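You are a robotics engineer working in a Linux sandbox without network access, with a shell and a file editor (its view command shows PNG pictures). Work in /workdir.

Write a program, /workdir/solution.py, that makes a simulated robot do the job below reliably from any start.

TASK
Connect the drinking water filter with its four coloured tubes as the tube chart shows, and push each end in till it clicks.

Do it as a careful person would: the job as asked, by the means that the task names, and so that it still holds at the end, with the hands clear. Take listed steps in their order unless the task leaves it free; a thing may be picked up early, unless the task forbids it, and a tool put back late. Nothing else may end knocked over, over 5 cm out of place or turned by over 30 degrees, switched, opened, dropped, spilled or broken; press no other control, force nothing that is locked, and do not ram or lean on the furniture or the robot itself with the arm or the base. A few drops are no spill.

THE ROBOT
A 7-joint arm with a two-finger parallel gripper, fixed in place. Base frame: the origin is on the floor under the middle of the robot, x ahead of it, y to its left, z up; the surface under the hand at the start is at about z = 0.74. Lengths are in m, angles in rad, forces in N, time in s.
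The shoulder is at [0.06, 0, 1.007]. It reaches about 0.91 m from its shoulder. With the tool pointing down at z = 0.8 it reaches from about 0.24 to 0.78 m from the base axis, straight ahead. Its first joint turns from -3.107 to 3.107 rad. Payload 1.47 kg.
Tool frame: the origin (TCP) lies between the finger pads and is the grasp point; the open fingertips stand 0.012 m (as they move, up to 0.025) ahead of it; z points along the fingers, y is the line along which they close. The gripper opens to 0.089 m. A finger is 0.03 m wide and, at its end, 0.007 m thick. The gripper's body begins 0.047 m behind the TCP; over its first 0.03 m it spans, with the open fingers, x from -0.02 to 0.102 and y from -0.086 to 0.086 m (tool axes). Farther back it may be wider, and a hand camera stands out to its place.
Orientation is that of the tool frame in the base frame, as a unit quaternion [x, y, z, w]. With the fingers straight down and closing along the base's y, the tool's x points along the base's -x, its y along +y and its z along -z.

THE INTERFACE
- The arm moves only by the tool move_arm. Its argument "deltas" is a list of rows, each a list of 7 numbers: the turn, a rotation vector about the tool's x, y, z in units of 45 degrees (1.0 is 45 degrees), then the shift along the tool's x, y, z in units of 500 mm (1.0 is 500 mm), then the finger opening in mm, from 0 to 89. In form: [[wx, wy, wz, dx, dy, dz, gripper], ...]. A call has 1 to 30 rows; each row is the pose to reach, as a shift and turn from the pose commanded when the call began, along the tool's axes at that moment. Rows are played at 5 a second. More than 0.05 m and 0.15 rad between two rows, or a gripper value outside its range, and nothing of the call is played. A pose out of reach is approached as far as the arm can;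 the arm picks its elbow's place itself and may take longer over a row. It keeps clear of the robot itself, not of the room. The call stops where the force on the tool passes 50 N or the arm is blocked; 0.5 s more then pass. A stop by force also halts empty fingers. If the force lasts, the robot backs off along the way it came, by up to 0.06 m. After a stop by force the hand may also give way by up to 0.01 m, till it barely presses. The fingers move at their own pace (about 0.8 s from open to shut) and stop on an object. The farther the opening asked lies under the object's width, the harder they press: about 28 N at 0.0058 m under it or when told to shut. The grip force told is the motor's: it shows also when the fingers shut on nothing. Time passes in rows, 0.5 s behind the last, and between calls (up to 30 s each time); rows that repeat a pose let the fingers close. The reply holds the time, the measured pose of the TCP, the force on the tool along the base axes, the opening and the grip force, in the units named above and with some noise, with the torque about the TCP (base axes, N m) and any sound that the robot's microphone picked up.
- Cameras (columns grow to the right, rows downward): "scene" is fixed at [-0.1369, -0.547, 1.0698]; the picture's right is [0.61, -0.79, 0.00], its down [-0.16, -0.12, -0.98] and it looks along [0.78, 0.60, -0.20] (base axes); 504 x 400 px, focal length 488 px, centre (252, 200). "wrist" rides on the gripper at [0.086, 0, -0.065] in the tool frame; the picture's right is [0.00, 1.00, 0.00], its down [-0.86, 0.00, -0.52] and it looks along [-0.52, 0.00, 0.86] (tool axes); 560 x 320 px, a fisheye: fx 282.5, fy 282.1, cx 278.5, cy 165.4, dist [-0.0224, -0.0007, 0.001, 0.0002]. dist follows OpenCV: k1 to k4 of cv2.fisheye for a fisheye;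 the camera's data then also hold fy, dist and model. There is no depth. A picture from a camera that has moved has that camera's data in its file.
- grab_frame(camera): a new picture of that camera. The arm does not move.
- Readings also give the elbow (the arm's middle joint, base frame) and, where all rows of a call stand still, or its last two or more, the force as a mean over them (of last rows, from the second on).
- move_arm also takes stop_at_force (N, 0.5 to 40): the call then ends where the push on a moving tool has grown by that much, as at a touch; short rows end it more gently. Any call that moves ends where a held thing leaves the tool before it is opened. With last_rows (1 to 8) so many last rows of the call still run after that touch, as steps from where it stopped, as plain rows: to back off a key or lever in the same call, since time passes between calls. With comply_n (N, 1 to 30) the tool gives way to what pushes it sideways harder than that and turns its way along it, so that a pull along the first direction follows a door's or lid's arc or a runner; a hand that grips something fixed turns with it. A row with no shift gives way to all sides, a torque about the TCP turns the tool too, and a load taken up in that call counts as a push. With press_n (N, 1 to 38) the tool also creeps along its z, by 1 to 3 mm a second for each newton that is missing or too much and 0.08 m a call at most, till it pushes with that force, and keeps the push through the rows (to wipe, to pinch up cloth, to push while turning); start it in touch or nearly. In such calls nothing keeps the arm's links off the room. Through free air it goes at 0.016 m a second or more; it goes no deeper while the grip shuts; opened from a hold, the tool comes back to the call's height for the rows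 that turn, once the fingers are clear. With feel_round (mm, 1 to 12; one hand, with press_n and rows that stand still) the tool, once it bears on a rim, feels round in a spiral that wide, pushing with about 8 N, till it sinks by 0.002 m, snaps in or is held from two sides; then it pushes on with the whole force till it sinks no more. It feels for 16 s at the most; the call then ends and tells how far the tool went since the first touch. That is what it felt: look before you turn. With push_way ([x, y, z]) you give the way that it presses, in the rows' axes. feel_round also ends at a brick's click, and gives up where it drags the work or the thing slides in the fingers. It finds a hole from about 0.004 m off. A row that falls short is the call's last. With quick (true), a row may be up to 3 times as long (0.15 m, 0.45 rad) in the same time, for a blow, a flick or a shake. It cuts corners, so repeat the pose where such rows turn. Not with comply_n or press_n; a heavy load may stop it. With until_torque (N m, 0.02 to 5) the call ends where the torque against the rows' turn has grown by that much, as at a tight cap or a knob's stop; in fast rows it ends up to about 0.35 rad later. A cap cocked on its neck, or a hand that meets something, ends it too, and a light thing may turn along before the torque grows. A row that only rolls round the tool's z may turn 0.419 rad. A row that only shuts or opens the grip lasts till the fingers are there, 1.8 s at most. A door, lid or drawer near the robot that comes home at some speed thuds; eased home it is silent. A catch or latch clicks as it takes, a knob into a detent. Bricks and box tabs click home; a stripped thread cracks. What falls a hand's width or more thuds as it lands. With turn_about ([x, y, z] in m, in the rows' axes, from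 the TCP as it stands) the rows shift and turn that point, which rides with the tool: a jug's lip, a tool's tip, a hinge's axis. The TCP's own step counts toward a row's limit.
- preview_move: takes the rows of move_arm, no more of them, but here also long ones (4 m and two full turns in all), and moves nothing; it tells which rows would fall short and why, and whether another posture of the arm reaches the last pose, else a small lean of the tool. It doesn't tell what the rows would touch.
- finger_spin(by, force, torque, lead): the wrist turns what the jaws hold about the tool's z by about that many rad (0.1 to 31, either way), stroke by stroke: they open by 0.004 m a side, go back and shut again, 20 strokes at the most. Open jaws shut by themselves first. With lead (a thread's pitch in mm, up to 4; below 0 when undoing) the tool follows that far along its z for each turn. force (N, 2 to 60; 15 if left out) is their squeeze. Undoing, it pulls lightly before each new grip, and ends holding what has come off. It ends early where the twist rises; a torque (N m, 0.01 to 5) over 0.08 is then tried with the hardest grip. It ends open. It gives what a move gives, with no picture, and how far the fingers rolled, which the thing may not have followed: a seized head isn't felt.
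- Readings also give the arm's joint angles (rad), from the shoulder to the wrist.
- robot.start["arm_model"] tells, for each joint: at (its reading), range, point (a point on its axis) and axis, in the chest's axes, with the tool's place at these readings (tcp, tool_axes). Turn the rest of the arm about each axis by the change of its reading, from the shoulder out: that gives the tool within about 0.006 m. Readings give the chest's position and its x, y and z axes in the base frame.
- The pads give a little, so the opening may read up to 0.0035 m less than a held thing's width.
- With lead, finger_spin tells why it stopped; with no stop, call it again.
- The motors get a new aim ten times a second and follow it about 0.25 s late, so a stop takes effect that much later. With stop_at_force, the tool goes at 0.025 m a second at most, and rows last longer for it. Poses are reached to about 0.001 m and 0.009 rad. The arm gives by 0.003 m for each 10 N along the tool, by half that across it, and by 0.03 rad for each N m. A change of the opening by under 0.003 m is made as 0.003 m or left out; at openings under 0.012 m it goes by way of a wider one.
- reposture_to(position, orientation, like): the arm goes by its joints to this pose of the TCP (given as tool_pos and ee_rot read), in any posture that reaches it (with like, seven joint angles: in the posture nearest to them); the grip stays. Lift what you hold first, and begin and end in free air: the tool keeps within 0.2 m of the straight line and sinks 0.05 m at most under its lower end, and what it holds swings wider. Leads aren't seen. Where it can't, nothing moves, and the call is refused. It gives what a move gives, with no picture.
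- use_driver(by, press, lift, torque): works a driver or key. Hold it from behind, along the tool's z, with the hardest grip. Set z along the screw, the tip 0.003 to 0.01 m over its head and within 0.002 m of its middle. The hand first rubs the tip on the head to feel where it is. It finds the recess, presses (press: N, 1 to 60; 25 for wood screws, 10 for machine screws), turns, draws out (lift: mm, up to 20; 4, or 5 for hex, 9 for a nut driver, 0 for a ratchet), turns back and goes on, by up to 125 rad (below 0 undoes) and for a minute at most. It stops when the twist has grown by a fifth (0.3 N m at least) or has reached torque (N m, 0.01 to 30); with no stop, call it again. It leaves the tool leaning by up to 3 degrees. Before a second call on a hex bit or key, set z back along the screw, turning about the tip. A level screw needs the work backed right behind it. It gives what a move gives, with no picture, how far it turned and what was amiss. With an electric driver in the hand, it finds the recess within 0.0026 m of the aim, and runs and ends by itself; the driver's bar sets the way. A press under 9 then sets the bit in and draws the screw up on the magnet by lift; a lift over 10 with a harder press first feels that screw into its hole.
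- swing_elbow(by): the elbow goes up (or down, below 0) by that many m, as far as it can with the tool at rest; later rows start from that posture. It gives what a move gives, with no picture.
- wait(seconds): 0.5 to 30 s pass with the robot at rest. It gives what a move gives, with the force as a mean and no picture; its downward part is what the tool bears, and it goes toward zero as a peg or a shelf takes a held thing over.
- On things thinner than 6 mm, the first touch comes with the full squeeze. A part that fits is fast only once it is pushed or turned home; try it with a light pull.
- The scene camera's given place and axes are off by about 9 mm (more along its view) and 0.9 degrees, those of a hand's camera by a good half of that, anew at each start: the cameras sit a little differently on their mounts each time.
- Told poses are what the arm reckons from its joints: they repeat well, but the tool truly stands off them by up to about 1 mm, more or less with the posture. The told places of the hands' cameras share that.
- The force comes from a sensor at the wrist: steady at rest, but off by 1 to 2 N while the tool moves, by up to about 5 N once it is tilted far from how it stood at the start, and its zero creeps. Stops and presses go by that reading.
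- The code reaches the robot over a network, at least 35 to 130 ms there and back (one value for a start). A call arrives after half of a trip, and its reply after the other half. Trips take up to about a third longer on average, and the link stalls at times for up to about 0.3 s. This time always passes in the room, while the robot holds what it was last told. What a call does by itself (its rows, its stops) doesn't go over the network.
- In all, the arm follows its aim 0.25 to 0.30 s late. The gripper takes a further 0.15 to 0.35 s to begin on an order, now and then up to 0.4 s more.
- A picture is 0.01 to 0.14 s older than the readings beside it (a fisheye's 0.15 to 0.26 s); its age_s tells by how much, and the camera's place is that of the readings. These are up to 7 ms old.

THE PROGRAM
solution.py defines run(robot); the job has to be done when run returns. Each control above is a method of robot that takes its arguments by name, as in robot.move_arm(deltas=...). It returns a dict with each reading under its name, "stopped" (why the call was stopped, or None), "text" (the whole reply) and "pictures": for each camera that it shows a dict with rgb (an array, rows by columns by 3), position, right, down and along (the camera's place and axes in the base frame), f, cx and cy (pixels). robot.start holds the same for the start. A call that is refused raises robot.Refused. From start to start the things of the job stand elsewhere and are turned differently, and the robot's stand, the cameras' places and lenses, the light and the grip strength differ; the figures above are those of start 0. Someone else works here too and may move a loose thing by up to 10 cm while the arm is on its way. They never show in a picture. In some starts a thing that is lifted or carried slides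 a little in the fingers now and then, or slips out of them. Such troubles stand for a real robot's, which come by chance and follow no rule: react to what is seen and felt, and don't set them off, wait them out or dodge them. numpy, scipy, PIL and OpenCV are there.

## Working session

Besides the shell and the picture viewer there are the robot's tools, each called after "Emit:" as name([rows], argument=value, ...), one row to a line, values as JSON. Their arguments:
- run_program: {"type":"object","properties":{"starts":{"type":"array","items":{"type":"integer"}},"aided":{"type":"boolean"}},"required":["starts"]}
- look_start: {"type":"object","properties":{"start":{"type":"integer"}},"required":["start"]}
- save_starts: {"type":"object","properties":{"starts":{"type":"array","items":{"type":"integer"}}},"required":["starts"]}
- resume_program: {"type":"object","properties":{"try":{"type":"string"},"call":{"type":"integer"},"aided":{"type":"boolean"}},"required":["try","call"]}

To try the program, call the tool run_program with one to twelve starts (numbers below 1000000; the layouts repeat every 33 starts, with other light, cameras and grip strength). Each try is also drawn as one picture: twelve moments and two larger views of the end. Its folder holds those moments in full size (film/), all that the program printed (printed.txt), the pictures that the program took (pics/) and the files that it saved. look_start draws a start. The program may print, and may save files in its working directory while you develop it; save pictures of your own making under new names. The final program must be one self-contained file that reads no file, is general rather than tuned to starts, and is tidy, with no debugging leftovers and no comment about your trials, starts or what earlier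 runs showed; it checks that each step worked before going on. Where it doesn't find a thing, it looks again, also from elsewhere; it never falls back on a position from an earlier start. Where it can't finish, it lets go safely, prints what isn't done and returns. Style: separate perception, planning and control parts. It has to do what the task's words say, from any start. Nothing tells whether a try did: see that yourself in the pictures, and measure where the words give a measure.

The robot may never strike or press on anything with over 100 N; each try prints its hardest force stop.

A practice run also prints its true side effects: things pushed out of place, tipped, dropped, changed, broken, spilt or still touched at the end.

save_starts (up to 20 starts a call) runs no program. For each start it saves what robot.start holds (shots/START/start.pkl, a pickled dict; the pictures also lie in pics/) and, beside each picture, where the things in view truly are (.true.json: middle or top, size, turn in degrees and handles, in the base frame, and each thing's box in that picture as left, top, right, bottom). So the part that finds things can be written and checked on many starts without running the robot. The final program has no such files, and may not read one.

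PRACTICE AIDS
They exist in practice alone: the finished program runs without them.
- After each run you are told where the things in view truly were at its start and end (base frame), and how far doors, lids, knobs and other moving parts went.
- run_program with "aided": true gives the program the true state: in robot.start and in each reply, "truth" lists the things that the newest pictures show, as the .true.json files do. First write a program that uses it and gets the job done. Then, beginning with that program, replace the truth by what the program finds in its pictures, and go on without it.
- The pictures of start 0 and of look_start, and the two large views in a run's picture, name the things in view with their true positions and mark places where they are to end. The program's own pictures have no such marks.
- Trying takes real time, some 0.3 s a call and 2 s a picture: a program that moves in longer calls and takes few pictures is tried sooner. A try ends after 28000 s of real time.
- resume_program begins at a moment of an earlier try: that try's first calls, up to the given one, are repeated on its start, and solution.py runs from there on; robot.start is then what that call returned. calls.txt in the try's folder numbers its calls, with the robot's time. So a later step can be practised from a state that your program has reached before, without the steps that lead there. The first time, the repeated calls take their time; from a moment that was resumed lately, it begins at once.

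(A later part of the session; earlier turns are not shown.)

```bash
cd /workdir && wc -l src/*.py && cat build.sh && cat dev/dbg.py && cat src/a_head.py src/b_view.py
```

```text
   96 src/a_head.py
   88 src/b_view.py
  131 src/c_filter.py
   24 src/d_colour.py
  217 src/e_ends.py
  139 src/g_geom.py
  135 src/h_room.py
  339 src/i_plan.py
  104 src/k_arm.py
  462 src/l_job.py
 1735 total
#!/bin/sh
# build.sh [extra.py] : development build
cat src/[a-k]_*.py dev/dbg.py src/l_job.py $1 > solution.py
import pickle, sys
np.set_printoptions(suppress=True, precision=4, linewidth=200)
DBG = {"n": 0, "truth": None}
import builtins, os
_log = None if sys.argv[0].endswith('.py') and os.path.exists('mklib.sh') or sys.argv[0] in ('-', '-c') and os.path.exists('mklib.sh') else open('log.txt', 'w', buffering=1)
def print(*a, **k):
    builtins.print(*a, **k, file=_log)
    if _log and a and isinstance(a[0], str) and a[0].startswith(('Not done', 'All eight', 'Stopping')): builtins.print(*a)
def dbg_move(s, goal):
    r = s.reply
    if r['t'] > 1300: raise RuntimeError('dev time cap')
    extra = [l for l in r['text'].split('\n') if l.split(':')[0] not in ('t','mean force','tool_pos','ee_rot','contact_force','ft_torque','gripper_width','grip_force','joint angles','elbow','chest position','chest axes',"joints allow a turn about the tool's z of")]
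    print('   t=%.1f' % r['t'], s.pose.position.round(4), np.degrees(s.pose.angles).round().astype(int), 'err', ((s.pose.position - goal.position) * 1000).round(1), 'F', r['contact_force'], 'T', r['ft_torque'], 'w', r['gripper_width'], 'q', np.round(r['joint angles'], 1), 'el %.2f' % r['elbow'][2], *extra)
def dbg_state(job):
    DBG['states'] = DBG.get('states', 0) + 1
    sc = job.scene
    print(' STATE', DBG['states'], 'call', DBG.get('calls'))
    pickle.dump(dict(mount=job.eyes.mount, cast=job.eyes.cast, pose=sc.filter.pose, plugged=sc.plugged, places={t.colour: p for t, p in sc.places.items()}, hanging={t.colour: (e.shoulder, e.axis) for t, e in sc.hanging.items()}, az=job.arm.aim.angles[0]), open('state%02d.pk' % DBG['states'], 'wb'))
def dbg_pic(arm, reply, mount, cast, name=None, cam='wrist'):
    f = sys._getframe(2)
    while f.f_code.co_name in ('look_from', '<listcomp>'): f = f.f_back
    name = name or f.f_code.co_name
    print('   pic', DBG['n'] + 1, name, *[l for l in reply['text'].split('\n') if 'heard' in l]); DBG['n'] += 1; DBG['truth'] = reply.get('truth')
    pickle.dump({'pic': dict(reply['pictures'][cam]), 'p': arm.pose.position, 'R': arm.pose.frame, 'truth': reply.get('truth'), 'w': arm.width, 'mount': mount, 'cast': cast}, open('%03d_%s_%s.pkl' % (DBG['n'], name, cam), 'wb'))
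def dbg_end(e, col, tag=''):
    T = [t for t in DBG['truth'] or [] if t['name'] == col + ' tube end']
    c = e.shoulder - 0.0054 * e.axis
    s = ''
    if T:
        t = min(T, key=lambda t: np.linalg.norm(t['centre'] - c)); s = 'err %s true yaw %s tilt %s' % (np.round((c - t['centre']) * 1000, 1), t.get('yaw'), t.get('tilt'))
    print(' END', tag, col, 'm%.2f' % e.match, e.shoulder.round(4), 'az+90 %.0f' % np.degrees(wrap(np.arctan2(e.axis[1], e.axis[0]) + np.pi / 2)), 'tilt %.1f' % np.degrees(np.arccos(-e.axis[2])), s)
import itertools
from collections import namedtuple

import cv2
import numpy as np
from scipy.optimize import least_squares
from scipy.spatial import cKDTree
from scipy.spatial.distance import cdist
from scipy.spatial.transform import Rotation

UP = np.array([0.0, 0.0, 1.0])
TABLE_Z = 0.74

# The tube chart. When one end is held stem down, the other hangs `aside` of it and `drop` lower;
# `sway` tells how far the bend between them may lean over. A long tube's free end reaches the table,
# so it is set down `splay` farther out, clear of the filter.
Tube = namedtuple("Tube", "colour ports length aside drop sway splay")
TUBES = (Tube("yellow", ("SEDIMENT OUT", "CARBON IN"), 0.38, 0.08, 0.15, 0.25, 0.1),
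         Tube("green", ("CARBON OUT", "POLISH IN"), 0.38, 0.08, 0.15, 0.25, 0.1),
         Tube("red", ("SUPPLY", "SEDIMENT IN"), 0.28, 0.034, 0.021, 0.1, 0.0),
         Tube("blue", ("POLISH OUT", "TAP"), 0.28, 0.034, 0.021, 0.1, 0.0))

PORTS = {
    "SUPPLY": (-0.072, 0.185), "POLISH IN": (-0.072, 0.125), "CARBON IN": (0.0, 0.125),
    "SEDIMENT IN": (0.072, 0.125), "POLISH OUT": (-0.072, -0.125), "CARBON OUT": (0.0, -0.125),
    "SEDIMENT OUT": (0.072, -0.125), "TAP": (0.072, -0.185),
}
PORT_HEIGHT, BOARD_HEIGHT = 0.0763, 0.012
SLEEVE_LENGTH, SLEEVE_RADIUS, STEM_LENGTH = 0.025, 0.008, 0.016
# Front, back (along the axis, from the sleeve's front), radius, and whether it is coloured.
END_PARTS = ((STEM_LENGTH, 0.0, 0.0033, 0), (0.0, -SLEEVE_LENGTH, SLEEVE_RADIUS, 1),
             (-SLEEVE_LENGTH, -0.0285, 0.0055, 0), (-0.0285, -0.0325, 0.0043, 0), (-0.0325, -0.1, 0.0032, 1))
LYING_HEIGHT, TUBE_RADIUS, ARCH_SWAY = 0.0074, 0.0035, 0.3
MIN_MATCH = 0.66
OPENING, APPROACH = 0.031, 0.04
PADS, FINGERS = 18, 28
CARRY_Z, STATION_Z, SWING_HEIGHT, HOVER_PITCH = 1.05, 1.09, 0.07, -0.38
# Views for calibrating the hand camera: place along the filter, distance, azimuth and tilt in degrees.
SURVEY = ((0.14, 0.2, 140, 35), (0.14, 0.17, 60, 5), (0.0, 0.21, 0, 5), (-0.14, 0.17, -60, 5), (-0.14, 0.2, -140, 35))
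SCAN = ((0.52, 0.38), (0.35, 0.25), (0.55, 0.12), (0.32, 0.0), (0.55, -0.12), (0.35, -0.25), (0.52, -0.38))
STRETCH = (0.16, 0.632)
SLEEVE_WIDTHS, TUBE_WIDTHS = (0.0125, 0.0195), (0.002, 0.009)
HOME_HEIGHT = 0.0032
ROUNDS, ATTEMPTS, TOUCHES = 3, 3, 24
RIM_SPOTS = np.array([(0.0, 0.0055), (0.007, 0.005), (-0.007, 0.005)])
MAX_TWIST = np.radians(165)
SHOULDER = np.array([0.06, 0.0, 1.007])
CAMERA_AT = np.array([0.086, 0.0, -0.065])
CAMERA_PITCH = np.radians(31.2)


def unit(v):
    v = np.asarray(v, float)
    return v / (np.linalg.norm(v, axis=-1, keepdims=True) + 1e-12)


def wrap(angle):
    return (angle + np.pi) % (2 * np.pi) - np.pi


def heading(azimuth):
    return np.array([np.cos(azimuth), np.sin(azimuth), 0.0])


def azimuth_of(vector):
    return np.arctan2(vector[1], vector[0])


def turn(vector):
    return Rotation.from_rotvec(vector).as_matrix()


def hand_frame(azimuth, pitch=0.0, roll=0.0):
    """Tool axes with the camera towards `azimuth`; a positive pitch raises the camera."""
    (ca, cp, cr), (sa, sp, sr) = np.cos([azimuth, pitch, roll]), np.sin([azimuth, pitch, roll])
    return np.array([[ca, -sa, 0], [sa, ca, 0], [0, 0, 1]]) @ [[cp, sp * sr, sp * cr], [0, -cr, sr], [sp, -cp * sr, -cp * cr]]


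def hand_angles(frame):
    azimuth, pitch, roll = Rotation.from_matrix(frame).as_euler("ZYX")
    return np.array([azimuth, -pitch, wrap(roll - np.pi)])



def hand_balls(opening):
    """The hand as balls (x, y, z, radius) in the tool frame; the pads come first, then the links."""
    pads = [(x, side * (opening / 2 + 0.0035), z, 0.0035)
            for side in (-1, 1) for x in (-0.0115, 0.0, 0.0115) for z in (0.0215, 0.012, 0.002)]
    links = [(x, side * (opening / 2 + y), z, radius) for side in (-1, 1) for x, y, z, radius in (
        (-0.008, 0.007, -0.009, 0.008), (0.008, 0.007, -0.009, 0.008), (0.0, 0.011, -0.025, 0.016),
        (0.0, 0.02, -0.042, 0.016), (0.0, 0.036, -0.058, 0.017))]
    body = [(0.0, y, z, radius) for y in (-0.018, 0.018) for z, radius in ((-0.08, 0.032), (-0.115, 0.039))]
    wrist = [(0.0, 0.0, z, 0.05) for z in (-0.16, -0.205, -0.25)]
    camera = [(0.095, 0.0, -0.08, 0.024), (0.072, 0.0, -0.1, 0.013), (0.052, 0.0, -0.117, 0.013)]
    return np.array(pads + links + body + wrist + camera)

class View:
    """One picture with its camera's pose, corrected for the error of the camera's mount."""

    def __init__(self, picture, mount=np.zeros(6), cast=np.ones(3)):
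        self.rgb, self.cast = picture["rgb"], cast
        self.clear = np.ones(self.rgb.shape[:2], np.uint8)
        self.shares, self.thicknesses = {}, {}
        left, _, right = np.linalg.svd(np.column_stack([picture[k] for k in ("right", "down", "along")]))
        self.told_axes, self.told_place = left @ right, np.array(picture["position"], float)
        self.focal = np.array([picture["f"], picture.get("fy", picture["f"])])
        self.centre = np.array([picture["cx"], picture["cy"]])
        self.dist = picture.get("dist")
        self.remount(mount)

    def remount(self, mount):
        self.place = self.told_place + self.told_axes @ mount[:3]
        self.axes = self.told_axes @ turn(mount[3:])

    def _stretch(self, angle):
        a2, k = angle * angle, self.dist
        return 1 + a2 * (k[0] + a2 * (k[1] + a2 * (k[2] + a2 * k[3])))

    def project(self, points):
        q = (np.asarray(points) - self.place) @ self.axes
        if self.dist is None:
            return q[..., :2] / np.maximum(q[..., 2:], 1e-3) * self.focal + self.centre
        radius = np.hypot(q[..., 0], q[..., 1]) + 1e-12
        angle = np.arctan2(radius, q[..., 2])
        return q[..., :2] * (angle * self._stretch(angle) / radius)[..., None] * self.focal + self.centre

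    def pixels(self, points):
        return np.rint(self.project(points)).astype(int)

    def ray(self, pixels):
        m = (np.asarray(pixels, float) - self.centre) / self.focal
        if self.dist is None:
            return unit(np.concatenate([m, np.ones_like(m[..., :1])], -1)) @ self.axes.T
        radius = np.linalg.norm(m, axis=-1) + 1e-12
        angle = radius
        for _ in range(6):
            angle = radius / self._stretch(angle)
        local = np.concatenate([m * (np.sin(angle) / radius)[..., None], np.cos(angle)[..., None]], -1)
        return local @ self.axes.T

    def on_level(self, pixels, z):
        ray = self.ray(pixels)
        return self.place + ray * ((z - self.place[2]) / np.minimum(ray[..., 2], -1e-3))[..., None]

    def sample(self, points, image=None):
        """The picture's values where a 2-d array of points is seen."""
        uv = self.project(points).astype(np.float32)
        return cv2.remap(self.rgb if image is None else image, uv[..., 0], uv[..., 1], cv2.INTER_LINEAR)

    def plan(self, xs, ys, z, image=None):
        """The picture as a map of the level z."""
        x, y = np.meshgrid(xs, ys, indexing="ij")
        return self.sample(np.stack([x, y, np.full_like(x, z)], -1), image)

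    def hide(self, centres, radii):
        """Mark what balls in front of the camera cover."""
        for uv, centre, radius in zip(self.project(centres), centres, radii):
            size = 1.2 * self.focal[0] * radius / np.linalg.norm(centre - self.place)
            cv2.circle(self.clear, (int(uv[0]), int(uv[1])), int(size) + 2, 0, -1)

    def shows(self, pixels):
        inside = np.all((pixels >= 0) & (pixels < self.clear.shape[::-1]), axis=1)
        inside[inside] = self.clear[pixels[inside, 1], pixels[inside, 0]] > 0
        return inside

    def values(self, image, points):
        """An image's values where points are seen; nan where they are hidden."""
        uv = self.pixels(points)
        shown = self.shows(uv)
        uv[~shown] = 0
        return np.where(shown, image[uv[:, 1], uv[:, 0]], np.nan)

    def share(self, colour):
        if colour not in self.shares:
            self.shares[colour] = colour_share(cv2.GaussianBlur(self.rgb.astype(np.float32), (0, 0), 0.7) / self.cast, colour)
        return self.shares[colour]

    def thickness(self, colour):
        """Each pixel's distance from the edge of a colour."""
        if colour not in self.thicknesses:
            mask = cv2.medianBlur((self.share(colour) > 0.5).astype(np.uint8), 3)
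            self.thicknesses[colour] = cv2.distanceTransform(mask, cv2.DIST_L2, cv2.DIST_MASK_PRECISE)
        return self.thicknesses[colour]
```

```bash
cd /workdir && cat src/c_filter.py src/d_colour.py src/e_ends.py
```

```text
class Filter:
    """Where the filter stands: middle of the port tops, and turn about the vertical."""

    def __init__(self, pose):
        self.pose = np.array(pose, float)
        self.axes = turn(UP * self.pose[3])
        self.table_z = self.pose[2] - PORT_HEIGHT

    def port(self, name):
        return self.pose[:3] + self.axes[:, :2] @ PORTS[name]

    def to_local(self, points):
        """Points in the filter's axes, with z counted from the table."""
        return (points - [self.pose[0], self.pose[1], self.table_z]) @ self.axes

    def to_base(self, points):
        return np.asarray(points) @ self.axes.T + [self.pose[0], self.pose[1], self.table_z]


def ring_response(grey, step):
    """How well each place of a map matches a port's bullseye; its glinting middle is left out."""
    half = int(0.0098 / step)
    radius = np.hypot(*np.mgrid[-half:half + 1, -half:half + 1]) * step
    pattern = np.where((radius < 0.0038) | ((radius > 0.0058) & (radius < 0.0082)), 0.3, 1.0)
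    pattern = cv2.GaussianBlur(pattern.astype(np.float32), (0, 0), 0.0005 / step)
    mask = ((radius > 0.004) & (radius < 0.0094)).astype(np.float32)
    pattern = (pattern - pattern[mask > 0].mean()) * mask
    mean = cv2.filter2D(grey, -1, mask / mask.sum())
    spread = cv2.filter2D(grey * grey, -1, mask / mask.sum()) - mean * mean
    return cv2.filter2D(grey, -1, pattern) / np.sqrt((np.maximum(spread, 0) + 9) * mask.sum() * (pattern ** 2).sum())


def find_ring(view, near, reach):
    """Pixel of the bullseye within `reach` of a point, or None."""
    if unit(view.place - near)[2] < 0.5:
        return None
    step, rim = 0.0004, 25
    grid = np.arange(-int(reach / step) - rim, int(reach / step) + rim + 1) * step
    grey = view.plan(near[0] + grid, near[1] + grid, near[2]).astype(np.float32).mean(-1)
    score = ring_response(grey, step)
    inner = score[rim:-rim, rim:-rim]
    i, j = np.array(np.unravel_index(inner.argmax(), inner.shape)) + rim
    if score[i, j] < 0.68 or score[i, j] < score[i - 1:i + 2, j - 1:j + 2].max():
        return None
    shift = [0.5 * (a - c) / (a - 2 * b + c - 1e-9) for a, b, c in (score[i - 1:i + 2, j], score[i, j - 1:j + 2])]
    return view.project(near + [grid[i] + shift[0] * step, grid[j] + shift[1] * step, 0.0])


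def cartridge_pattern(yaw, step):
    """Brightness and tealness of the three cartridges seen from above, each with a mean of zero."""
    half = int(0.15 / step)
    grid = np.moveaxis(np.mgrid[-half:half + 1, -half:half + 1], 0, -1) * step @ turn(UP * yaw)[:2, :2]
    across, along = grid[..., 0], np.abs(grid[..., 1])
    inside = (np.abs(across) < 0.095) & (along < 0.112)
    bright, teal = np.full(across.shape, 0.3), np.zeros(across.shape)
    for row, label_bright, label_teal in ((-0.072, 0.55, 1.0), (0.0, 0.35, 0.0), (0.072, 0.45, -0.4)):
        body = (np.abs(across - row) < 0.025) & (along < 0.103)
        bright[body & ((along < 0.074) | (along > 0.088))] = 0.9
        label = body & (along < 0.066) & (across - row < 0.015)
        bright[label], teal[label] = label_bright, label_teal
    layers = [(cv2.GaussianBlur(p, (0, 0), 1.0) - p[inside].mean()) * inside for p in (bright, teal)]
    return [(p / np.linalg.norm(p)).astype(np.float32) for p in layers], (inside / inside.sum()).astype(np.float32)


def search_filter(view, table_z=TABLE_Z):
    """The filter's rough place from the pattern of its cartridges, or None."""
    step = 0.003
    xs, ys = np.arange(0.15, 1.0, step), np.arange(-0.55, 0.6, step)
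    picture = view.plan(xs, ys, table_z + 0.062, cv2.GaussianBlur(view.rgb, (0, 0), 1.2)).astype(np.float32)
    layers = (picture.mean(-1) / 255, (picture[..., 1] - picture[..., 0]) / (picture[..., :2].sum(-1) + 30))
    best_score, best_pose = 0.0, None
    for yaw in np.radians(np.arange(-60, 61, 3)):
        patterns, window = cartridge_pattern(yaw, step)
        score = 1.0
        for layer, pattern in zip(layers, patterns):
            spread = cv2.filter2D(layer * layer, -1, window) - cv2.filter2D(layer, -1, window) ** 2
            scale = np.sqrt((np.maximum(spread, 0) + 0.03 ** 2) * np.count_nonzero(window))
            score = score * np.maximum(cv2.filter2D(layer, -1, pattern) / scale, 0)
        i, j = np.unravel_index(score.argmax(), score.shape)
        if score[i, j] > best_score:
            best_score, best_pose = score[i, j], [xs[i], ys[j], table_z + PORT_HEIGHT, yaw]
    print("search", round(float(best_score), 2), np.round(best_pose, 3))  #DBG
    return Filter(best_pose) if best_score > 0.2 else None


def sight_rings(views, unit_pose, reach):
    """(view, port, pixel) for each bullseye seen near where the filter's pose puts it."""
    sightings = [(view, name, find_ring(view, unit_pose.port(name), reach)) for view in views for name in PORTS]
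    return [s for s in sightings if s[2] is not None]


def calibrate(views, rough):
    """Fit the hand camera's mount and the filter's pose to the bullseyes in several views."""
    x = np.concatenate([np.zeros(6), rough.pose])
    prior = np.array([0.005] * 3 + [0.009] * 3)
    for reach in (0.02, 0.006, 0.003):
        sightings = sight_rings(views, Filter(x[6:]), reach)
        if len(sightings) < 12:
            return None

        def misfit(x):
            for view in views:
                view.remount(x[:6])
            pose = Filter(x[6:])
            pixels = [view.project(pose.port(name)) - pixel for view, name, pixel in sightings]
            return np.concatenate(pixels + [0.3 * x[:6] / prior, [0.3 * (pose.table_z - TABLE_Z) / 0.002]])

        x = least_squares(misfit, x, loss="cauchy", f_scale=1.0 if reach < 0.01 else 3.0, x_scale=0.001).x
        errors = np.linalg.norm(misfit(x)[:-7].reshape(-1, 2), axis=1)
    print("cal", len(errors), np.round(np.sqrt(np.mean(errors**2)), 2), np.round(errors.max(), 2), np.round(x[:6] * 1000, 1), np.round(x[6:], 4))  #DBG
    return (x[:6], Filter(x[6:])) if np.sum(errors < 1.0) >= 12 else None



def refit_filter(views, guess, reaches):
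    """The filter's pose from the bullseyes seen near a guess, with how many of them agree."""
    pose, agreeing = guess, 0
    for reach in reaches:
        sightings = sight_rings(views, pose, reach)
        if not sightings:
            return guess, 0
        seen = np.array([view.on_level(pixel, guess.pose[2]) for view, _, pixel in sightings])

        def misfit(x):
            trial = Filter(guess.pose + [x[0], x[1], 0.0, x[2] / 0.15])
            return np.append((seen - [trial.port(name) for _, name, _ in sightings])[:, :2], x * [0.01, 0.01, 0.1])

        x = least_squares(misfit, np.zeros(3), loss="cauchy", f_scale=reach / 4, x_scale=0.001).x
        pose = Filter(guess.pose + [x[0], x[1], 0.0, x[2] / 0.15])
        agreeing = int(np.sum(np.linalg.norm(misfit(x)[:-3].reshape(-1, 2), axis=1) < 0.002))
    return pose, agreeing
def white_balance(view, filter_):
    """The camera's colour cast, read off the white caps of the cartridges."""
    caps = [[(row + dx, side * y, 0.062) for y in np.linspace(0.06, 0.105, 16) for dx in (-0.01, 0.0, 0.01)]
            for row in (-0.072, 0.0, 0.072) for side in (1, -1)]
    pixels = view.sample(filter_.to_base(caps)).reshape(-1, 3).astype(float) + 1
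    pixels = pixels[pixels.max(1) < 252]
    white = pixels[pixels.sum(1) >= np.percentile(pixels.sum(1), 65)]
    return np.median(white / white[:, 1:2], axis=0)


def colour_share(rgb, colour):
    """From 0 to 1: how surely white-balanced pixels have a tube's colour."""
    logs = np.log(rgb + 5.0)
    red, blue = logs[..., 0] - logs[..., 1], logs[..., 2] - logs[..., 1]
    if colour == "red":
        margin = np.minimum(red - 0.55, red + blue - 0.15) / 0.4
    elif colour == "yellow":
        margin = np.minimum((-blue - 0.42 - 0.7 * np.maximum(red, 0.15)) / 0.3, (red + 0.12) / 0.15)
    elif colour == "green":
        margin = np.minimum((-red - 0.13) / 0.25, (0.3 * red - blue - 0.03) / 0.1)
    else:
        margin = np.minimum(blue - 0.22, blue - red - 0.3) / 0.25
    return np.clip(0.5 + margin, 0, 1).astype(np.float32)


class End:
    """A tube end: the front of its sleeve, and the way its stem points."""

    def __init__(self, shoulder, axis):
        self.shoulder, self.axis, self.match, self.views = np.array(shoulder, float), unit(axis), 0.0, []
        self.middle = self.shoulder - self.axis * SLEEVE_LENGTH / 2


def draw_end(end, place, rays, blur, spread=0.0):
    """For rays from a place: how much they show an end's colour, and whether they pass near its outline."""
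    offset = place - end.shoulder
    cos = rays @ end.axis
    sin = np.sqrt(np.maximum(1 - cos * cos, 1e-4))
    aside = np.abs(rays @ np.cross(end.axis, offset)) / sin
    along = (offset @ end.axis - (rays @ offset) * cos) / (sin * sin)

    def inside(front, back, radius):
        bulge = np.sqrt(np.maximum(radius ** 2 - aside ** 2, 0)) * np.abs(cos)
        return np.minimum(radius - aside, np.minimum(front - along, along - back) * sin + bulge)

    colour = np.zeros(len(rays))
    for front, back, radius, coloured in END_PARTS[::-1 if (end.middle - place) @ end.axis < 0 else 1]:
        edge = spread if coloured else -spread
        colour += (coloured - colour) * np.clip(0.5 + (inside(front, back, radius) + edge) / blur, 0, 1)
    return colour, inside(0.006, -0.045, SLEEVE_RADIUS + 0.004) > 0


def patch_of(view, end, colour):
    """Rays and colour of the unhidden pixels round an end, and their spacing there."""
    pixel = np.linalg.norm(end.middle - view.place) / view.focal[0]
    stride, reach = max(1, int(0.0009 / pixel)), int(0.04 / pixel)
    uv = np.mgrid[-reach:reach + 1:stride, -reach:reach + 1:stride].reshape(2, -1).T + view.project(end.middle).astype(int)
    uv = uv[view.shows(uv)]
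    rays = view.ray(uv)
    near = draw_end(end, view.place, rays, pixel)[1]
    return view.place, rays[near], view.share(colour)[uv[near, 1], uv[near, 0]], 2.2 * pixel


def overlap(end, patch):
    """From 0 to 1: how well an end explains the colour round it."""
    place, rays, seen, blur = patch
    drawn = draw_end(end, place, rays, blur)[0]
    return np.minimum(drawn, seen).sum() / (np.maximum(drawn, seen).sum() + 5)


def fit_end(views, guess, colour, level=None):
    """The end that best explains the views; with a level, one that lies flat with its axis at that height."""
    end = guess
    for widen in (3.0, 1.5, 1.0):
        patches = [patch_of(view, end, colour) for view in views]
        across = np.linalg.svd(end.axis[None])[2][1:]
        start = end

        def moved(x):
            axis = unit(start.axis + x[3:5] @ across / 0.02)
            return End(start.middle + x[:3] + axis * SLEEVE_LENGTH / 2, axis)

        def misfit(x):
            trial = moved(x)
            terms = [draw_end(trial, place, rays, blur * widen, x[5])[0] - seen for place, rays, seen, blur in patches]
            flat = [] if level is None else [(trial.middle[2] - level) / 0.0001, trial.axis[2] / 0.005]
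            return np.concatenate(terms + [flat, x / 0.01, [x[5] / 0.001]])

        end = moved(least_squares(misfit, np.zeros(6), jac=lambda x: slopes(misfit, x), x_scale=0.001,
                                  max_nfev=12, ftol=1e-3).x)
    end.match, end.views = float(np.mean([overlap(end, patch_of(view, end, colour)) for view in views])), views
    return end


def lies_flat(end, level):
    return abs(end.axis[2]) < 0.1 and abs(end.middle[2] - level) < 0.003


def slopes(function, x, step=5e-5):
    here = function(x)
    return np.column_stack([(function(x + shift) - here) / step for shift in np.eye(len(x)) * step])


def sleeve_likeness(view, colour, points):
    """From 0 to 1: whether the colour is as thick as a sleeve where the points are seen; nan where hidden."""
    radius = (view.values(view.thickness(colour), points) + 0.5) * np.linalg.norm(points - view.place, axis=1) / view.focal[0]
    return np.clip(np.minimum(radius - 0.004, 0.017 - radius) / 0.003, 0, 1)


def thick_spots(view, colour):
    """Pixels where a colour is locally at its thickest."""
    thickness = view.thickness(colour)
    peaks = (thickness >= 2.5) & (thickness >= cv2.dilate(thickness, np.ones((5, 5))))
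    return np.argwhere(peaks)[:, ::-1]


def best_apart(points, scores, gap, count):
    """The best of some points that lie a gap apart."""
    chosen = []
    while len(chosen) < count and len(points):
        chosen.append(points[scores.argmax()])
        far = np.linalg.norm(points - chosen[-1], axis=1) > gap
        points, scores = points[far], scores[far]
    return chosen


def likely_axes(views, colour, spot, axes):
    """The ways a stem may point from a spot: colour runs on behind it as a tube, and stops ahead."""
    offsets = np.array([-0.042, -0.036, -0.03, -0.025, -0.008, 0.008, 0.021, 0.027])
    weights = np.array([0.5, 1.0, 1.0, 1.0, 1.0, 1.0, -0.7, -0.7])
    points = spot + axes[:, None] * offsets[:, None]
    score = sum(view.sample(points, cv2.GaussianBlur(view.share(colour), (0, 0), 2.0)) @ weights for view in views)
    return best_apart(axes, score, 0.4, 3)


def parallax(views, point):
    """The widest angle between the lines of sight to a point."""
    sights = unit([view.place - point for view in views]).reshape(-1, 3)
    return np.arccos(np.min(sights @ sights.T, initial=1.0))


def find_ends(views, colour, allowed):
    """The ends of a colour that two or more views show, the best first."""
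    depths = np.geomspace(0.08, 0.55, 260)
    points = np.concatenate([(view.place + view.ray(thick_spots(view, colour))[:, None] * depths[:, None]).reshape(-1, 3)
                             for view in views])
    points = points[allowed(points)]
    likeness = np.sort([np.nan_to_num(sleeve_likeness(view, colour, points)) for view in views], axis=0)
    agreed = likeness[-2] > 0.4
    axes = unit([v for v in itertools.product(range(-8, 9), repeat=3) if np.abs(v).max() == 8])
    ends = []
    for spot in best_apart(points[agreed], likeness.sum(0)[agreed], 0.016, 5):
        seeing = [view for view in views if sleeve_likeness(view, colour, spot[None])[0] > 0.4]
        if parallax(seeing, spot) > 0.3:
            ends += [refined(fit_end(seeing, End(spot + axis * SLEEVE_LENGTH / 2, axis), colour), colour)
                     for axis in likely_axes(seeing, colour, spot, axes)]
    distinct = []
    for end in sorted(ends, key=lambda end: -end.match - 0.06 * len(end.views)):
        own = [view for view in end.views if not any(in_line(view, end, other) for other in distinct)]
        if end.match > MIN_MATCH and len(own) >= 2:
            distinct.append(end)
    return distinct


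def in_line(view, end, other):
    return np.linalg.norm(np.cross(unit(other.middle - view.place), end.middle - view.place)) < 0.012


def refined(end, colour):
    """An end fitted again without the view that shows it worst, if that is partly blocked and can be spared."""
    matches = [overlap(end, patch_of(view, end, colour)) for view in end.views]
    rest = [view for view, match in zip(end.views, matches) if match > min(matches)]
    return fit_end(rest, end, colour) if min(matches) < MIN_MATCH and parallax(rest, end.middle) > 0.3 else end


def likely_places(views, colour, room, allowed):
    """Places worth a closer look: where an end may rest on the table or the filter."""
    points = []
    for view in views:
        rays, depths = view.ray(thick_spots(view, colour)), 0.08
        for _ in range(12):
            depths = np.minimum(depths + room.solid(view.place + rays * np.reshape(depths, (-1, 1))) - LYING_HEIGHT, 2.0)
        points.append(view.place + rays * depths[:, None])
    points = np.concatenate(points)
    points = points[allowed(points) & (points[:, 2] < room.filter.pose[2] + 0.02)]
    score = np.nansum([sleeve_likeness(view, colour, points) - 0.45 for view in views], axis=0)
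    spots = np.array(best_apart(points[score > 0.2], score[score > 0.2], 0.016, 5)).reshape(-1, 3)
    places = []
    while len(spots):
        pair = np.flatnonzero(np.linalg.norm(spots - spots[0], axis=1) < 0.08)
        places.append(spots[pair[:2]].mean(0))
        spots = np.delete(spots, pair, axis=0)
    return places


def lying_tube(views, colour, level, allowed):
    """Points on a level that have a colour in at least two views."""
    points = np.concatenate([view.on_level(np.argwhere(view.thickness(colour) > 0)[::3, ::-1], level) for view in views])
    points = np.unique(np.round(points[allowed(points)] / 0.003), axis=0) * 0.003
    votes = sum(np.nan_to_num(view.values(view.share(colour), points)) > 0.5 for view in views)
    return points[votes >= 2]


def straight_pieces(points, level):
    """Straight pieces of a lying tube, each as a sleeve in its place would lie."""
    pieces = []
    for centre in best_apart(points, np.zeros(len(points)), 0.02, 30):
        near = points[np.linalg.norm(points - centre, axis=1) < 0.02, :2]
        if len(near) > 10:
            spreads, axes = np.linalg.eigh(np.cov(near.T))
            middle, axis = np.append(near.mean(0), level), np.append(axes[:, 1], 0.0)
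            if spreads[0] < 0.0032 ** 2 and spreads[1] > 0.009 ** 2:
                pieces += [End(middle + way * axis * SLEEVE_LENGTH / 2, way * axis) for way in (1, -1)]
    return pieces


def colour_near(view, colour, spot, radius):
    """The area of a colour that a view shows round a spot."""
    rays = view.ray(np.argwhere(view.thickness(colour) > 0)[:, ::-1])
    distance = np.linalg.norm(spot - view.place)
    return np.sum(np.linalg.norm(rays * distance + view.place - spot, axis=1) < radius) * (distance / view.focal[0]) ** 2


def plug_height(view, colour, top):
    """How far a sleeve stands over a port's top, infinite where none is seen."""
    heights = np.arange(-0.003, STEM_LENGTH, 0.0005)
    patch = patch_of(view, End(top + UP * 0.003, -UP), colour)
    matches = [overlap(End(top + UP * height, -UP), patch) for height in heights]
    print("  plug", colour, round(max(matches), 2), round(heights[np.argmax(matches)] * 1000, 1))  #DBG
    return heights[np.argmax(matches)] if max(matches) > 0.45 else np.inf


def standing_height(views, colour, top):
    """A plug's height over its port from several views: infinite if the port is empty, None if they do not tell."""
    plug = End(top + UP * 0.002, -UP)
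    seeing = [view for view in views if overlap(plug, patch_of(view, plug, colour)) > 0.3]
    if parallax(seeing, top) > 0.3:
        plug = refined(fit_end(seeing, plug, colour), colour)
        print("   stand", len(plug.views), round(plug.match, 2), ((plug.shoulder - top) * 1000).round(1))  #DBG
        return plug.middle[2] - SLEEVE_LENGTH / 2 - top[2] if plug.match > 0.75 else None
    return np.inf if not seeing and any(find_ring(view, top, 0.004) is not None for view in views) else None
```

```bash
cd /workdir && cat src/g_geom.py src/h_room.py src/k_arm.py
```

```text
class Pose:
    """A place of the TCP with the hand's azimuth (not wrapped, as the wrist has stops), pitch and roll."""

    def __init__(self, position, angles):
        self.position, self.angles = np.array(position, float), np.array([*angles, 0.0][:3], float)
        self.frame = hand_frame(*self.angles)

    @staticmethod
    def holding(point, target, angles):
        """The pose that puts a point of the tool frame on a target."""
        pose = Pose(target, angles)
        pose.position -= pose.frame @ point
        return pose

    def at(self, points):
        return self.position + np.asarray(points) @ self.frame.T

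    def shifted(self, shift):
        return Pose(self.position + shift, self.angles)

    def turned(self, vector, about):
        angles = hand_angles(turn(vector) @ self.frame)
        angles[0] = self.angles[0] + wrap(angles[0] - self.angles[0])
        return Pose(about + turn(vector) @ (self.position - about), angles)

    def backed(self, distance):
        return self.shifted(-distance * self.frame[:, 2])

    def levelled(self, most):
        return Pose(self.position, [self.angles[0], *np.clip(self.angles[1:], -most, most)])

    def distance(self, other):
        return np.linalg.norm(self.position - other.position) + 0.1 * np.linalg.norm(self.angles - other.angles)

    def towards(self, goal, step=0.04, turn_step=0.12):
        """Evenly spaced poses on the way to a goal."""
        shift, swing = goal.position - self.position, goal.angles - self.angles
        count = int(max(1, np.ceil(np.linalg.norm(shift) / step), np.ceil(np.abs(swing).sum() / turn_step)))
        return [Pose(self.position + shift * k / count, self.angles + swing * k / count) for k in range(1, count + 1)]

    def bearing(self):
        return azimuth_of(self.position - SHOULDER)

    def stretch(self):
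        """How far the wrist is from the shoulder."""
        back = SHOULDER - self.at([0.0, 0.0, -0.247])
        along = back @ self.frame[:, 2]
        return np.hypot(along, np.sqrt(max(back @ back - along ** 2, 0)) - 0.076)

    def strain(self):
        """0 for a pose that is easily reached, up to 1 at the arm's limits, infinite beyond."""
        stretch, twist = self.stretch(), abs(self.angles[0] - self.bearing())
        if not STRETCH[0] <= stretch <= STRETCH[1] or twist > MAX_TWIST + 0.02:
            return np.inf
        return max(0.0, (stretch - 0.58) / 0.05, (0.24 - stretch) / 0.08, (twist - 2.6) / 0.5)

    def unwound(self, near=None):
        """The same pose with its azimuth within the wrist's stops, on the side of the azimuth `near`."""
        near = self.bearing() if near is None else near
        azimuth = np.clip(near + wrap(self.angles[0] - near), self.bearing() - MAX_TWIST, self.bearing() + MAX_TWIST)
        return Pose(self.position, [azimuth, *self.angles[1:]])

    def in_reach(self):
        """The nearest pose towards or away from the shoulder that the arm reaches."""
        pose = self
        for _ in range(6):
            excess = pose.stretch() - np.clip(pose.stretch(), *STRETCH)
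            if excess:
                pose = pose.shifted(-1.1 * excess * heading(pose.bearing()))
        return pose


def viewpoint(target, distance, azimuth, tilt):
    """The pose from which the hand camera sees a target above the fingers, looking `tilt` off the vertical."""
    sight = CAMERA_PITCH - 0.14
    return Pose.holding(CAMERA_AT + distance * np.array([-np.sin(sight), 0.0, np.cos(sight)]), target, [azimuth, sight - tilt])


class Hold:
    """How an end sits in the fingers: its shoulder and axis in the tool frame."""

    def __init__(self, shoulder, lean):
        self.shoulder, self.lean = np.array(shoulder, float), lean
        self.axis = np.array([np.sin(lean), 0.0, np.cos(lean)])
        self.back = np.array([np.cos(lean), 0.0, -np.sin(lean)])

    @staticmethod
    def planned(lean, depth):
        """The fingers' corners reach `depth` past the axis and stay clear of the port when the end is home."""
        hold = Hold([-0.015, 0.0, 0.025], lean)
        hold.shoulder += depth * hold.back + ((depth + 0.0066) * np.tan(lean) + 0.003) * hold.axis
        return hold

    @staticmethod
    def centred(lean, depth):
        """The middle of the sleeve lies at the middle of the fingertips, whose corners reach `depth` past it."""
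        hold = Hold([0.0, 0.0, 0.025], lean)
        hold.shoulder += (depth - 0.015 * abs(np.cos(lean))) * hold.back + SLEEVE_LENGTH / 2 * hold.axis
        return hold

    @staticmethod
    def pressing(lean):
        """The "shoulder" is the place of the fingertips that bears on a sleeve's back."""
        return Hold([0.011, 0.0, 0.025], max(lean, 0.5))

    @staticmethod
    def taken(pose, end):
        """The hold after the fingers have centred an end at this pose."""
        middle, axis = (end.middle - pose.position) @ pose.frame * [1, 0, 1], unit(end.axis @ pose.frame * [1, 0, 1])
        return Hold(middle + axis * SLEEVE_LENGTH / 2, np.arctan2(axis[0], axis[2]))

    def on(self, end, side, near=None):
        """The pose that holds an end so, with the hand towards `side` of it."""
        back = unit(side - end.axis * (side @ end.axis))
        frame = (np.outer(end.axis, self.axis) + np.outer(back, self.back)
                 + np.outer(np.cross(end.axis, back), np.cross(self.axis, self.back)))
        angles = Pose(end.shoulder - frame @ self.shoulder, hand_angles(frame)).unwound(near).angles
        return Pose.holding(self.shoulder - self.axis * SLEEVE_LENGTH / 2, end.middle, angles)

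    def upright(self, shoulder, azimuth):
        """The pose that holds the end stem down."""
        return Pose.holding(self.shoulder, shoulder, [azimuth, -self.lean])

    def end(self, pose):
        return End(pose.at(self.shoulder), pose.frame @ self.axis)



def holds(kind, leans, depths):
    """Holds with their costs, from the costs of leans (in degrees) and of depths."""
    return [(kind(np.radians(lean), depth), leans[lean] + depths[depth]) for lean in leans for depth in depths]


EASY_HOLD = Hold.planned(0.65, 0.011)
FIRST_HOLDS = holds(Hold.planned, {32: 0.3, 39: 0.0, 45: 0.2, 53: 1.2}, {0.0064: 0.4, 0.011: 0.0})
SECOND_HOLDS = holds(Hold.planned, {25: 0.8, 32: 0.0, 39: 0.1, 45: 0.4, 52: 1.2}, {0.0064: 0.9, 0.012: 0.0})
MOVING_HOLDS = holds(Hold.centred, {45: 0.6, 65: 0.0, 85: 0.0, 105: 0.3}, {0.0052: 0.4, 0.011: 0.0})
PIECE_HOLDS = holds(Hold.centred, {70: 0.5, 90: 0.0}, {0.0052: 0.0})

def arch(first, second, length):
    """Points along a tube of this length that runs between two ends."""
    a, b = (end.shoulder - 0.033 * end.axis for end in (first, second))
    t = np.linspace(0, 1, 40)[:, None]
    for reach in np.arange(0.02, 0.3, 0.01):
        points = (1 - t) ** 3 * a + 3 * (1 - t) * t * ((1 - t) * (a - reach * first.axis) + t * (b - reach * second.axis)) + t ** 3 * b
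        if np.linalg.norm(np.diff(points, axis=0), axis=1).sum() > length:
            break
    return points


def hanging_tube(tube, plug, end):
    """Points that cover where a half-connected tube may be: its bend sags outwards and may lean to a side."""
    points = arch(plug, end, tube.length)
    rise = np.maximum(points[:, 2] - np.linspace(points[0, 2], points[-1, 2], len(points)), 0)
    out = heading(azimuth_of(end.middle - plug.middle))
    leans = [a * out + b * tube.sway * np.cross(UP, out) - c * tube.sway * UP
             for a, b, c in ((0.1, 0, 0), (0.25, 0, 0.8), (0.15, -1, 0.4), (0.15, 1, 0.4))]
    return np.concatenate([points + (rise ** 1.5 / np.sqrt(rise.max() + 1e-6))[:, None] * lean for lean in leans])


class Room:
    """What the hand has to keep off: solid things, and the tubes, which give way."""

    def __init__(self, filter_, ends=(), tubes=(), arches=()):
        self.filter, self.ends, self.tube_points, self.arches = filter_, list(ends), list(tubes), list(arches)
        self.sleeves = np.array([end.shoulder - d * end.axis for end in ends for d in (0.003, 0.013, 0.023)]).reshape(-1, 3)
        self.tubes = cKDTree(np.concatenate([np.zeros((1, 3)), *tubes]))

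    def adding(self, ends=(), tubes=()):
        return Room(self.filter, self.ends + list(ends), self.tube_points + list(tubes), self.arches)

    def floor(self, point):
        """The height of the board or the table under a point."""
        x, y, _ = np.abs(self.filter.to_local(point))
        return self.filter.table_z + (BOARD_HEIGHT if x < 0.112 and y < 0.215 else 0.0)

    def solid(self, points):
        """Distance from the table, the filter, the sleeves and the chart."""
        x, y, z = np.moveaxis(self.filter.to_local(points), -1, 0)
        row, mirrored, side = x - np.clip(np.rint(x / 0.072), -1, 1) * 0.072, x * np.sign(y) + 0.072, np.abs(y)

        def outside(*gaps):
            return np.sqrt(sum(np.maximum(gap, 0) ** 2 for gap in gaps))

        parts = [z, outside(np.abs(x) - 0.112, side - 0.215, z - BOARD_HEIGHT),
                 outside(np.hypot(row, z - 0.045) - 0.027, side - 0.108),
                 outside(np.hypot(row, side - 0.125) - 0.0105, z - PORT_HEIGHT),
                 outside(np.hypot(mirrored, side - 0.185) - 0.0105, z - PORT_HEIGHT),
                 outside(np.abs(mirrored) - 0.014, np.abs(side - 0.192) - 0.021, z - 0.042),
                 outside(0.94 * (0.135 - x) + 0.34 * z, side - 0.3, z - 0.28)]
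        parts += [np.linalg.norm(points - sleeve, axis=-1) - 0.009 for sleeve in self.sleeves]
        return np.min(parts, axis=0)

    def soft(self, points):
        """Distance from the tubes; a finished arch counts as thicker the higher it is, as it may lean to a side."""
        distances = [self.tubes.query(points, distance_upper_bound=0.1)[0]]
        for course in self.arches:
            gaps = cdist(points.reshape(-1, 3), course) - ARCH_SWAY * (course[:, 2] - course[0, 2])
            distances.append(gaps.min(1).reshape(points.shape[:-1]))
        return np.min(distances, axis=0) - TUBE_RADIUS

    def gaps(self, poses):
        """For each pose and each ball of the hand: the gap to the solid things, and to the tubes."""
        balls = hand_balls(OPENING)
        centres = np.array([pose.at(balls[:, :3]) for pose in poses])
        return self.solid(centres) - balls[:, 3], self.soft(centres) - balls[:, 3]

    def tightness(self, poses, pad_gap=0.002):
        """For each pose: 0 with room all round the hand, more where it is tight, infinite where it collides."""
        solid, soft = self.gaps(poses)
        pads, rest = solid[:, :PADS].min(1), solid[:, PADS:].min(1)
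        cost = (2 * np.clip(1 - rest / 0.015, 0, 1) ** 2 + np.clip(1 - soft.min(1) / 0.012, 0, 3.5) ** 2
                + 4 * np.clip(-soft[:, :PADS].min(1) / 0.002, 0, 1))
        return np.where((pads < pad_gap) | (rest < 0.003), np.inf, cost + 0.7 * np.clip(1 - (pads - pad_gap) / 0.006, 0, 1))



class Scene:
    """What is known of the filter and the tubes."""

    def __init__(self, filter_):
        self.filter, self.plugged, self.proud = filter_, set(), set()
        self.places = {tube: [] for tube in TUBES}
        self.lying = {tube: np.zeros((0, 3)) for tube in TUBES}
        self.hanging = {}

    def plugs(self, tube):
        return [End(self.filter.port(port), -UP) for port in tube.ports if port in self.plugged]

    def record(self, port, height):
        """Keep how high a sleeve stands in a port: home, proud of it, or not there at all."""
        self.plugged = self.plugged | {port} if np.isfinite(height) else self.plugged - {port}
        self.proud = self.proud | {port} if HOME_HEIGHT < height < np.inf else self.proud - {port}

    def move_filter(self, filter_):
        for tube, end in self.hanging.items():
            self.hanging[tube] = End(filter_.to_base(self.filter.to_local(end.shoulder)), filter_.axes @ self.filter.axes.T @ end.axis)
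        self.filter = filter_

    def crowding(self, tube, top):
        """For each of AZIMUTHS: how much a plugged tube leads towards a hand at its port."""
        return 3 * np.maximum(np.cos(AZIMUTHS - azimuth_of(self.course(tube).mean(0) - top)), 0)

    def course(self, tube):
        """Points along a tube."""
        plugs = self.plugs(tube)
        if len(plugs) == 2:
            return arch(*plugs, tube.length)
        return hanging_tube(tube, plugs[0], self.hanging[tube]) if plugs else self.lying[tube]

    def room(self, without=None):
        tubes = [tube for tube in TUBES if tube is not without]
        ends = [plug for tube in TUBES for plug in self.plugs(tube)]
        ends += [self.hanging[tube] for tube in tubes if len(self.plugs(tube)) == 1]
        return Room(self.filter, ends, [self.course(tube) for tube in tubes if len(self.plugs(tube)) < 2],
                    [self.course(tube) for tube in tubes if len(self.plugs(tube)) == 2])

    def free(self, points):
        """Whether a loose end or tube can be at these points."""
        x, y, z = points.T
        inside = (x > 0.15) & (x < 0.95) & (np.abs(y) < 0.6) & (z > self.filter.table_z) & (z < 1.0)
        plugs = [End(self.filter.port(port) + UP * height, -UP) for port in self.plugged for height in (0.0, 0.008)]
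        inside[inside] = Room(self.filter, plugs).solid(points[inside]) > 0.003
        return inside

    def note(self, views):
        """Keep what some views show of the tubes that lie on the table."""
        for tube in TUBES:
            if not self.plugs(tube):
                old = self.lying[tube]
                unseen = np.isnan([view.values(view.clear, old) for view in views]).sum(0) > len(views) - 2
                seen = lying_tube(views, tube.colour, self.filter.table_z + 0.005, self.free)
                self.lying[tube] = np.concatenate([old[unseen], seen])

class Arm:
    """Moves the hand through poses and keeps the newest readings."""

    def __init__(self, robot):
        self.robot, self.clicks = robot, 0
        self.opening = min(robot.start["gripper_width"], 0.089)
        if robot.start["grip_force"] > 10: self.opening = 0.0  #DBG
        self._read(robot.start, azimuth_of(robot.start["tool_pos"] - SHOULDER) - robot.start["joint angles"][6])
        self.aim = self.pose

    def _read(self, reply, azimuth):
        self.reply = reply
        self.clicks += any(line.startswith("heard") and ("snap" in line or "click" in line) for line in reply["text"].splitlines())
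        self.width = reply["gripper_width"]
        self.wrench = np.array([reply["contact_force"], reply["ft_torque"]], float)
        self.pose = Pose(reply["tool_pos"], hand_angles(Rotation.from_quat(reply["ee_rot"]).as_matrix()))
        self.pose.angles[0] = azimuth + wrap(self.pose.angles[0] - azimuth)

    def _rows(self, poses):
        return [[*map(float, Rotation.from_matrix(self.aim.frame.T @ pose.frame).as_rotvec() / (np.pi / 4)),
                 *map(float, (pose.position - self.aim.position) @ self.aim.frame / 0.5), self.opening * 1000]
                for pose in poses]

    def play(self, poses, **options):
        """Run through poses; False if the arm stopped or fell short."""
        poses = [pose for a, b in zip([self.aim] + poses, poses) for pose in a.towards(b, 0.048, 0.145)]
        for first in range(0, len(poses), 30):
            part = poses[first:first + 30]
            self._read(self.robot.move_arm(deltas=self._rows(part), **options), part[len(part) // 2].angles[0])
            dbg_move(self, part[-1])  #DBG
            if self.reply["stopped"] or "out of reach" in self.reply["text"] or "press_n" in options:
                self.aim = self.pose
                return False
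            self.aim = part[-1]
        return True

    def go(self, goal, rest=0, step=0.04, **options):
        return self.play(self.aim.towards(goal, step) + [goal] * rest, **options)

    def reached(self, poses):
        """The number of the pose that the hand is nearest to."""
        return int(np.argmin([pose.distance(self.pose) for pose in poses]))

    def feel(self, poses, force=4):
        """Run slowly through poses; False where something resists twice, as a single stop may be the sensor's drift."""
        stuck = None
        while not self.play(poses, stop_at_force=force):
            if not self.reply["stopped"] or stuck and stuck.distance(self.pose) < 0.02:
                return False
            stuck, poses = self.pose, poses[self.reached(poses):]
        return True

    def follow(self, route, room):
        """Run along a route, feeling the way near tubes; go back where something resists."""
        route = [self.aim] + route + route[-1:] * 2
        near = room.gaps(route)[1].min(1) < 0.012
        for careful, part in itertools.groupby(range(1, len(route)), lambda i: near[i - 1] or near[i]):
            poses = [route[i] for i in part]
            if not (self.feel(poses) if careful else self.play(poses)):
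                if self.reply["stopped"]:
                    print("   RESISTS")  #DBG
                    self.play(route[:max(self.reached(route), 1)][::-1])
                return False
        return True

    def settled_wrench(self):
        """The force and the torque at rest, as a mean of a few readings."""
        readings = [self.robot.wait(seconds=0.5) for _ in range(3)]
        return np.mean([[reading["contact_force"], reading["ft_torque"]] for reading in readings], axis=0)

    def grip(self, opening):
        self.opening = opening
        self.play([self.aim] * 4)

    def drifted(self):
        """Whether the elbow or the wrist has wandered off the upright posture, as they do over many moves."""
        joints = self.reply["joint angles"]
        return abs(joints[2]) > 0.9 or abs(joints[4]) > 1.7 or abs(joints[6] + self.aim.angles[0] - self.aim.bearing()) > 1.7

    def straighten(self, pose, room):
        """Rise into free air and go to a pose there, arriving with the elbow up."""
        self.follow(plan_route(self.aim, station_over(self.aim), room), room)
        if self.pose.position[2] < STATION_Z - 0.06:
            self.go(self.aim.shifted(UP * (STATION_Z - self.aim.position[2])).in_reach())
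        like = [pose.bearing(), 0.0, 0.0, 1.8, 0.0, 1.3, pose.bearing() - pose.angles[0]]
        try:
            reply = self.robot.reposture_to(position=pose.position.tolist(), like=[float(angle) for angle in like],
                                            orientation=Rotation.from_matrix(pose.frame).as_quat().tolist())
        except self.robot.Refused as refusal:
            print("The arm keeps its posture:", refusal)
            return
        self._read(reply, pose.angles[0])
        print("   reposture")  #DBG
        dbg_move(self, pose)  #DBG
        self.aim = self.pose if reply["stopped"] else pose

    def travel(self, goal, room):
        """Take the empty hand to a goal and let it settle there; False if it did not get there."""
        if not self.drifted() and self.follow(plan_route(self.aim, goal, room), room) and not self.drifted():
            return True
        self.straighten(station_over(goal), room)
        return self.follow(plan_route(self.aim, goal, room), room)
```

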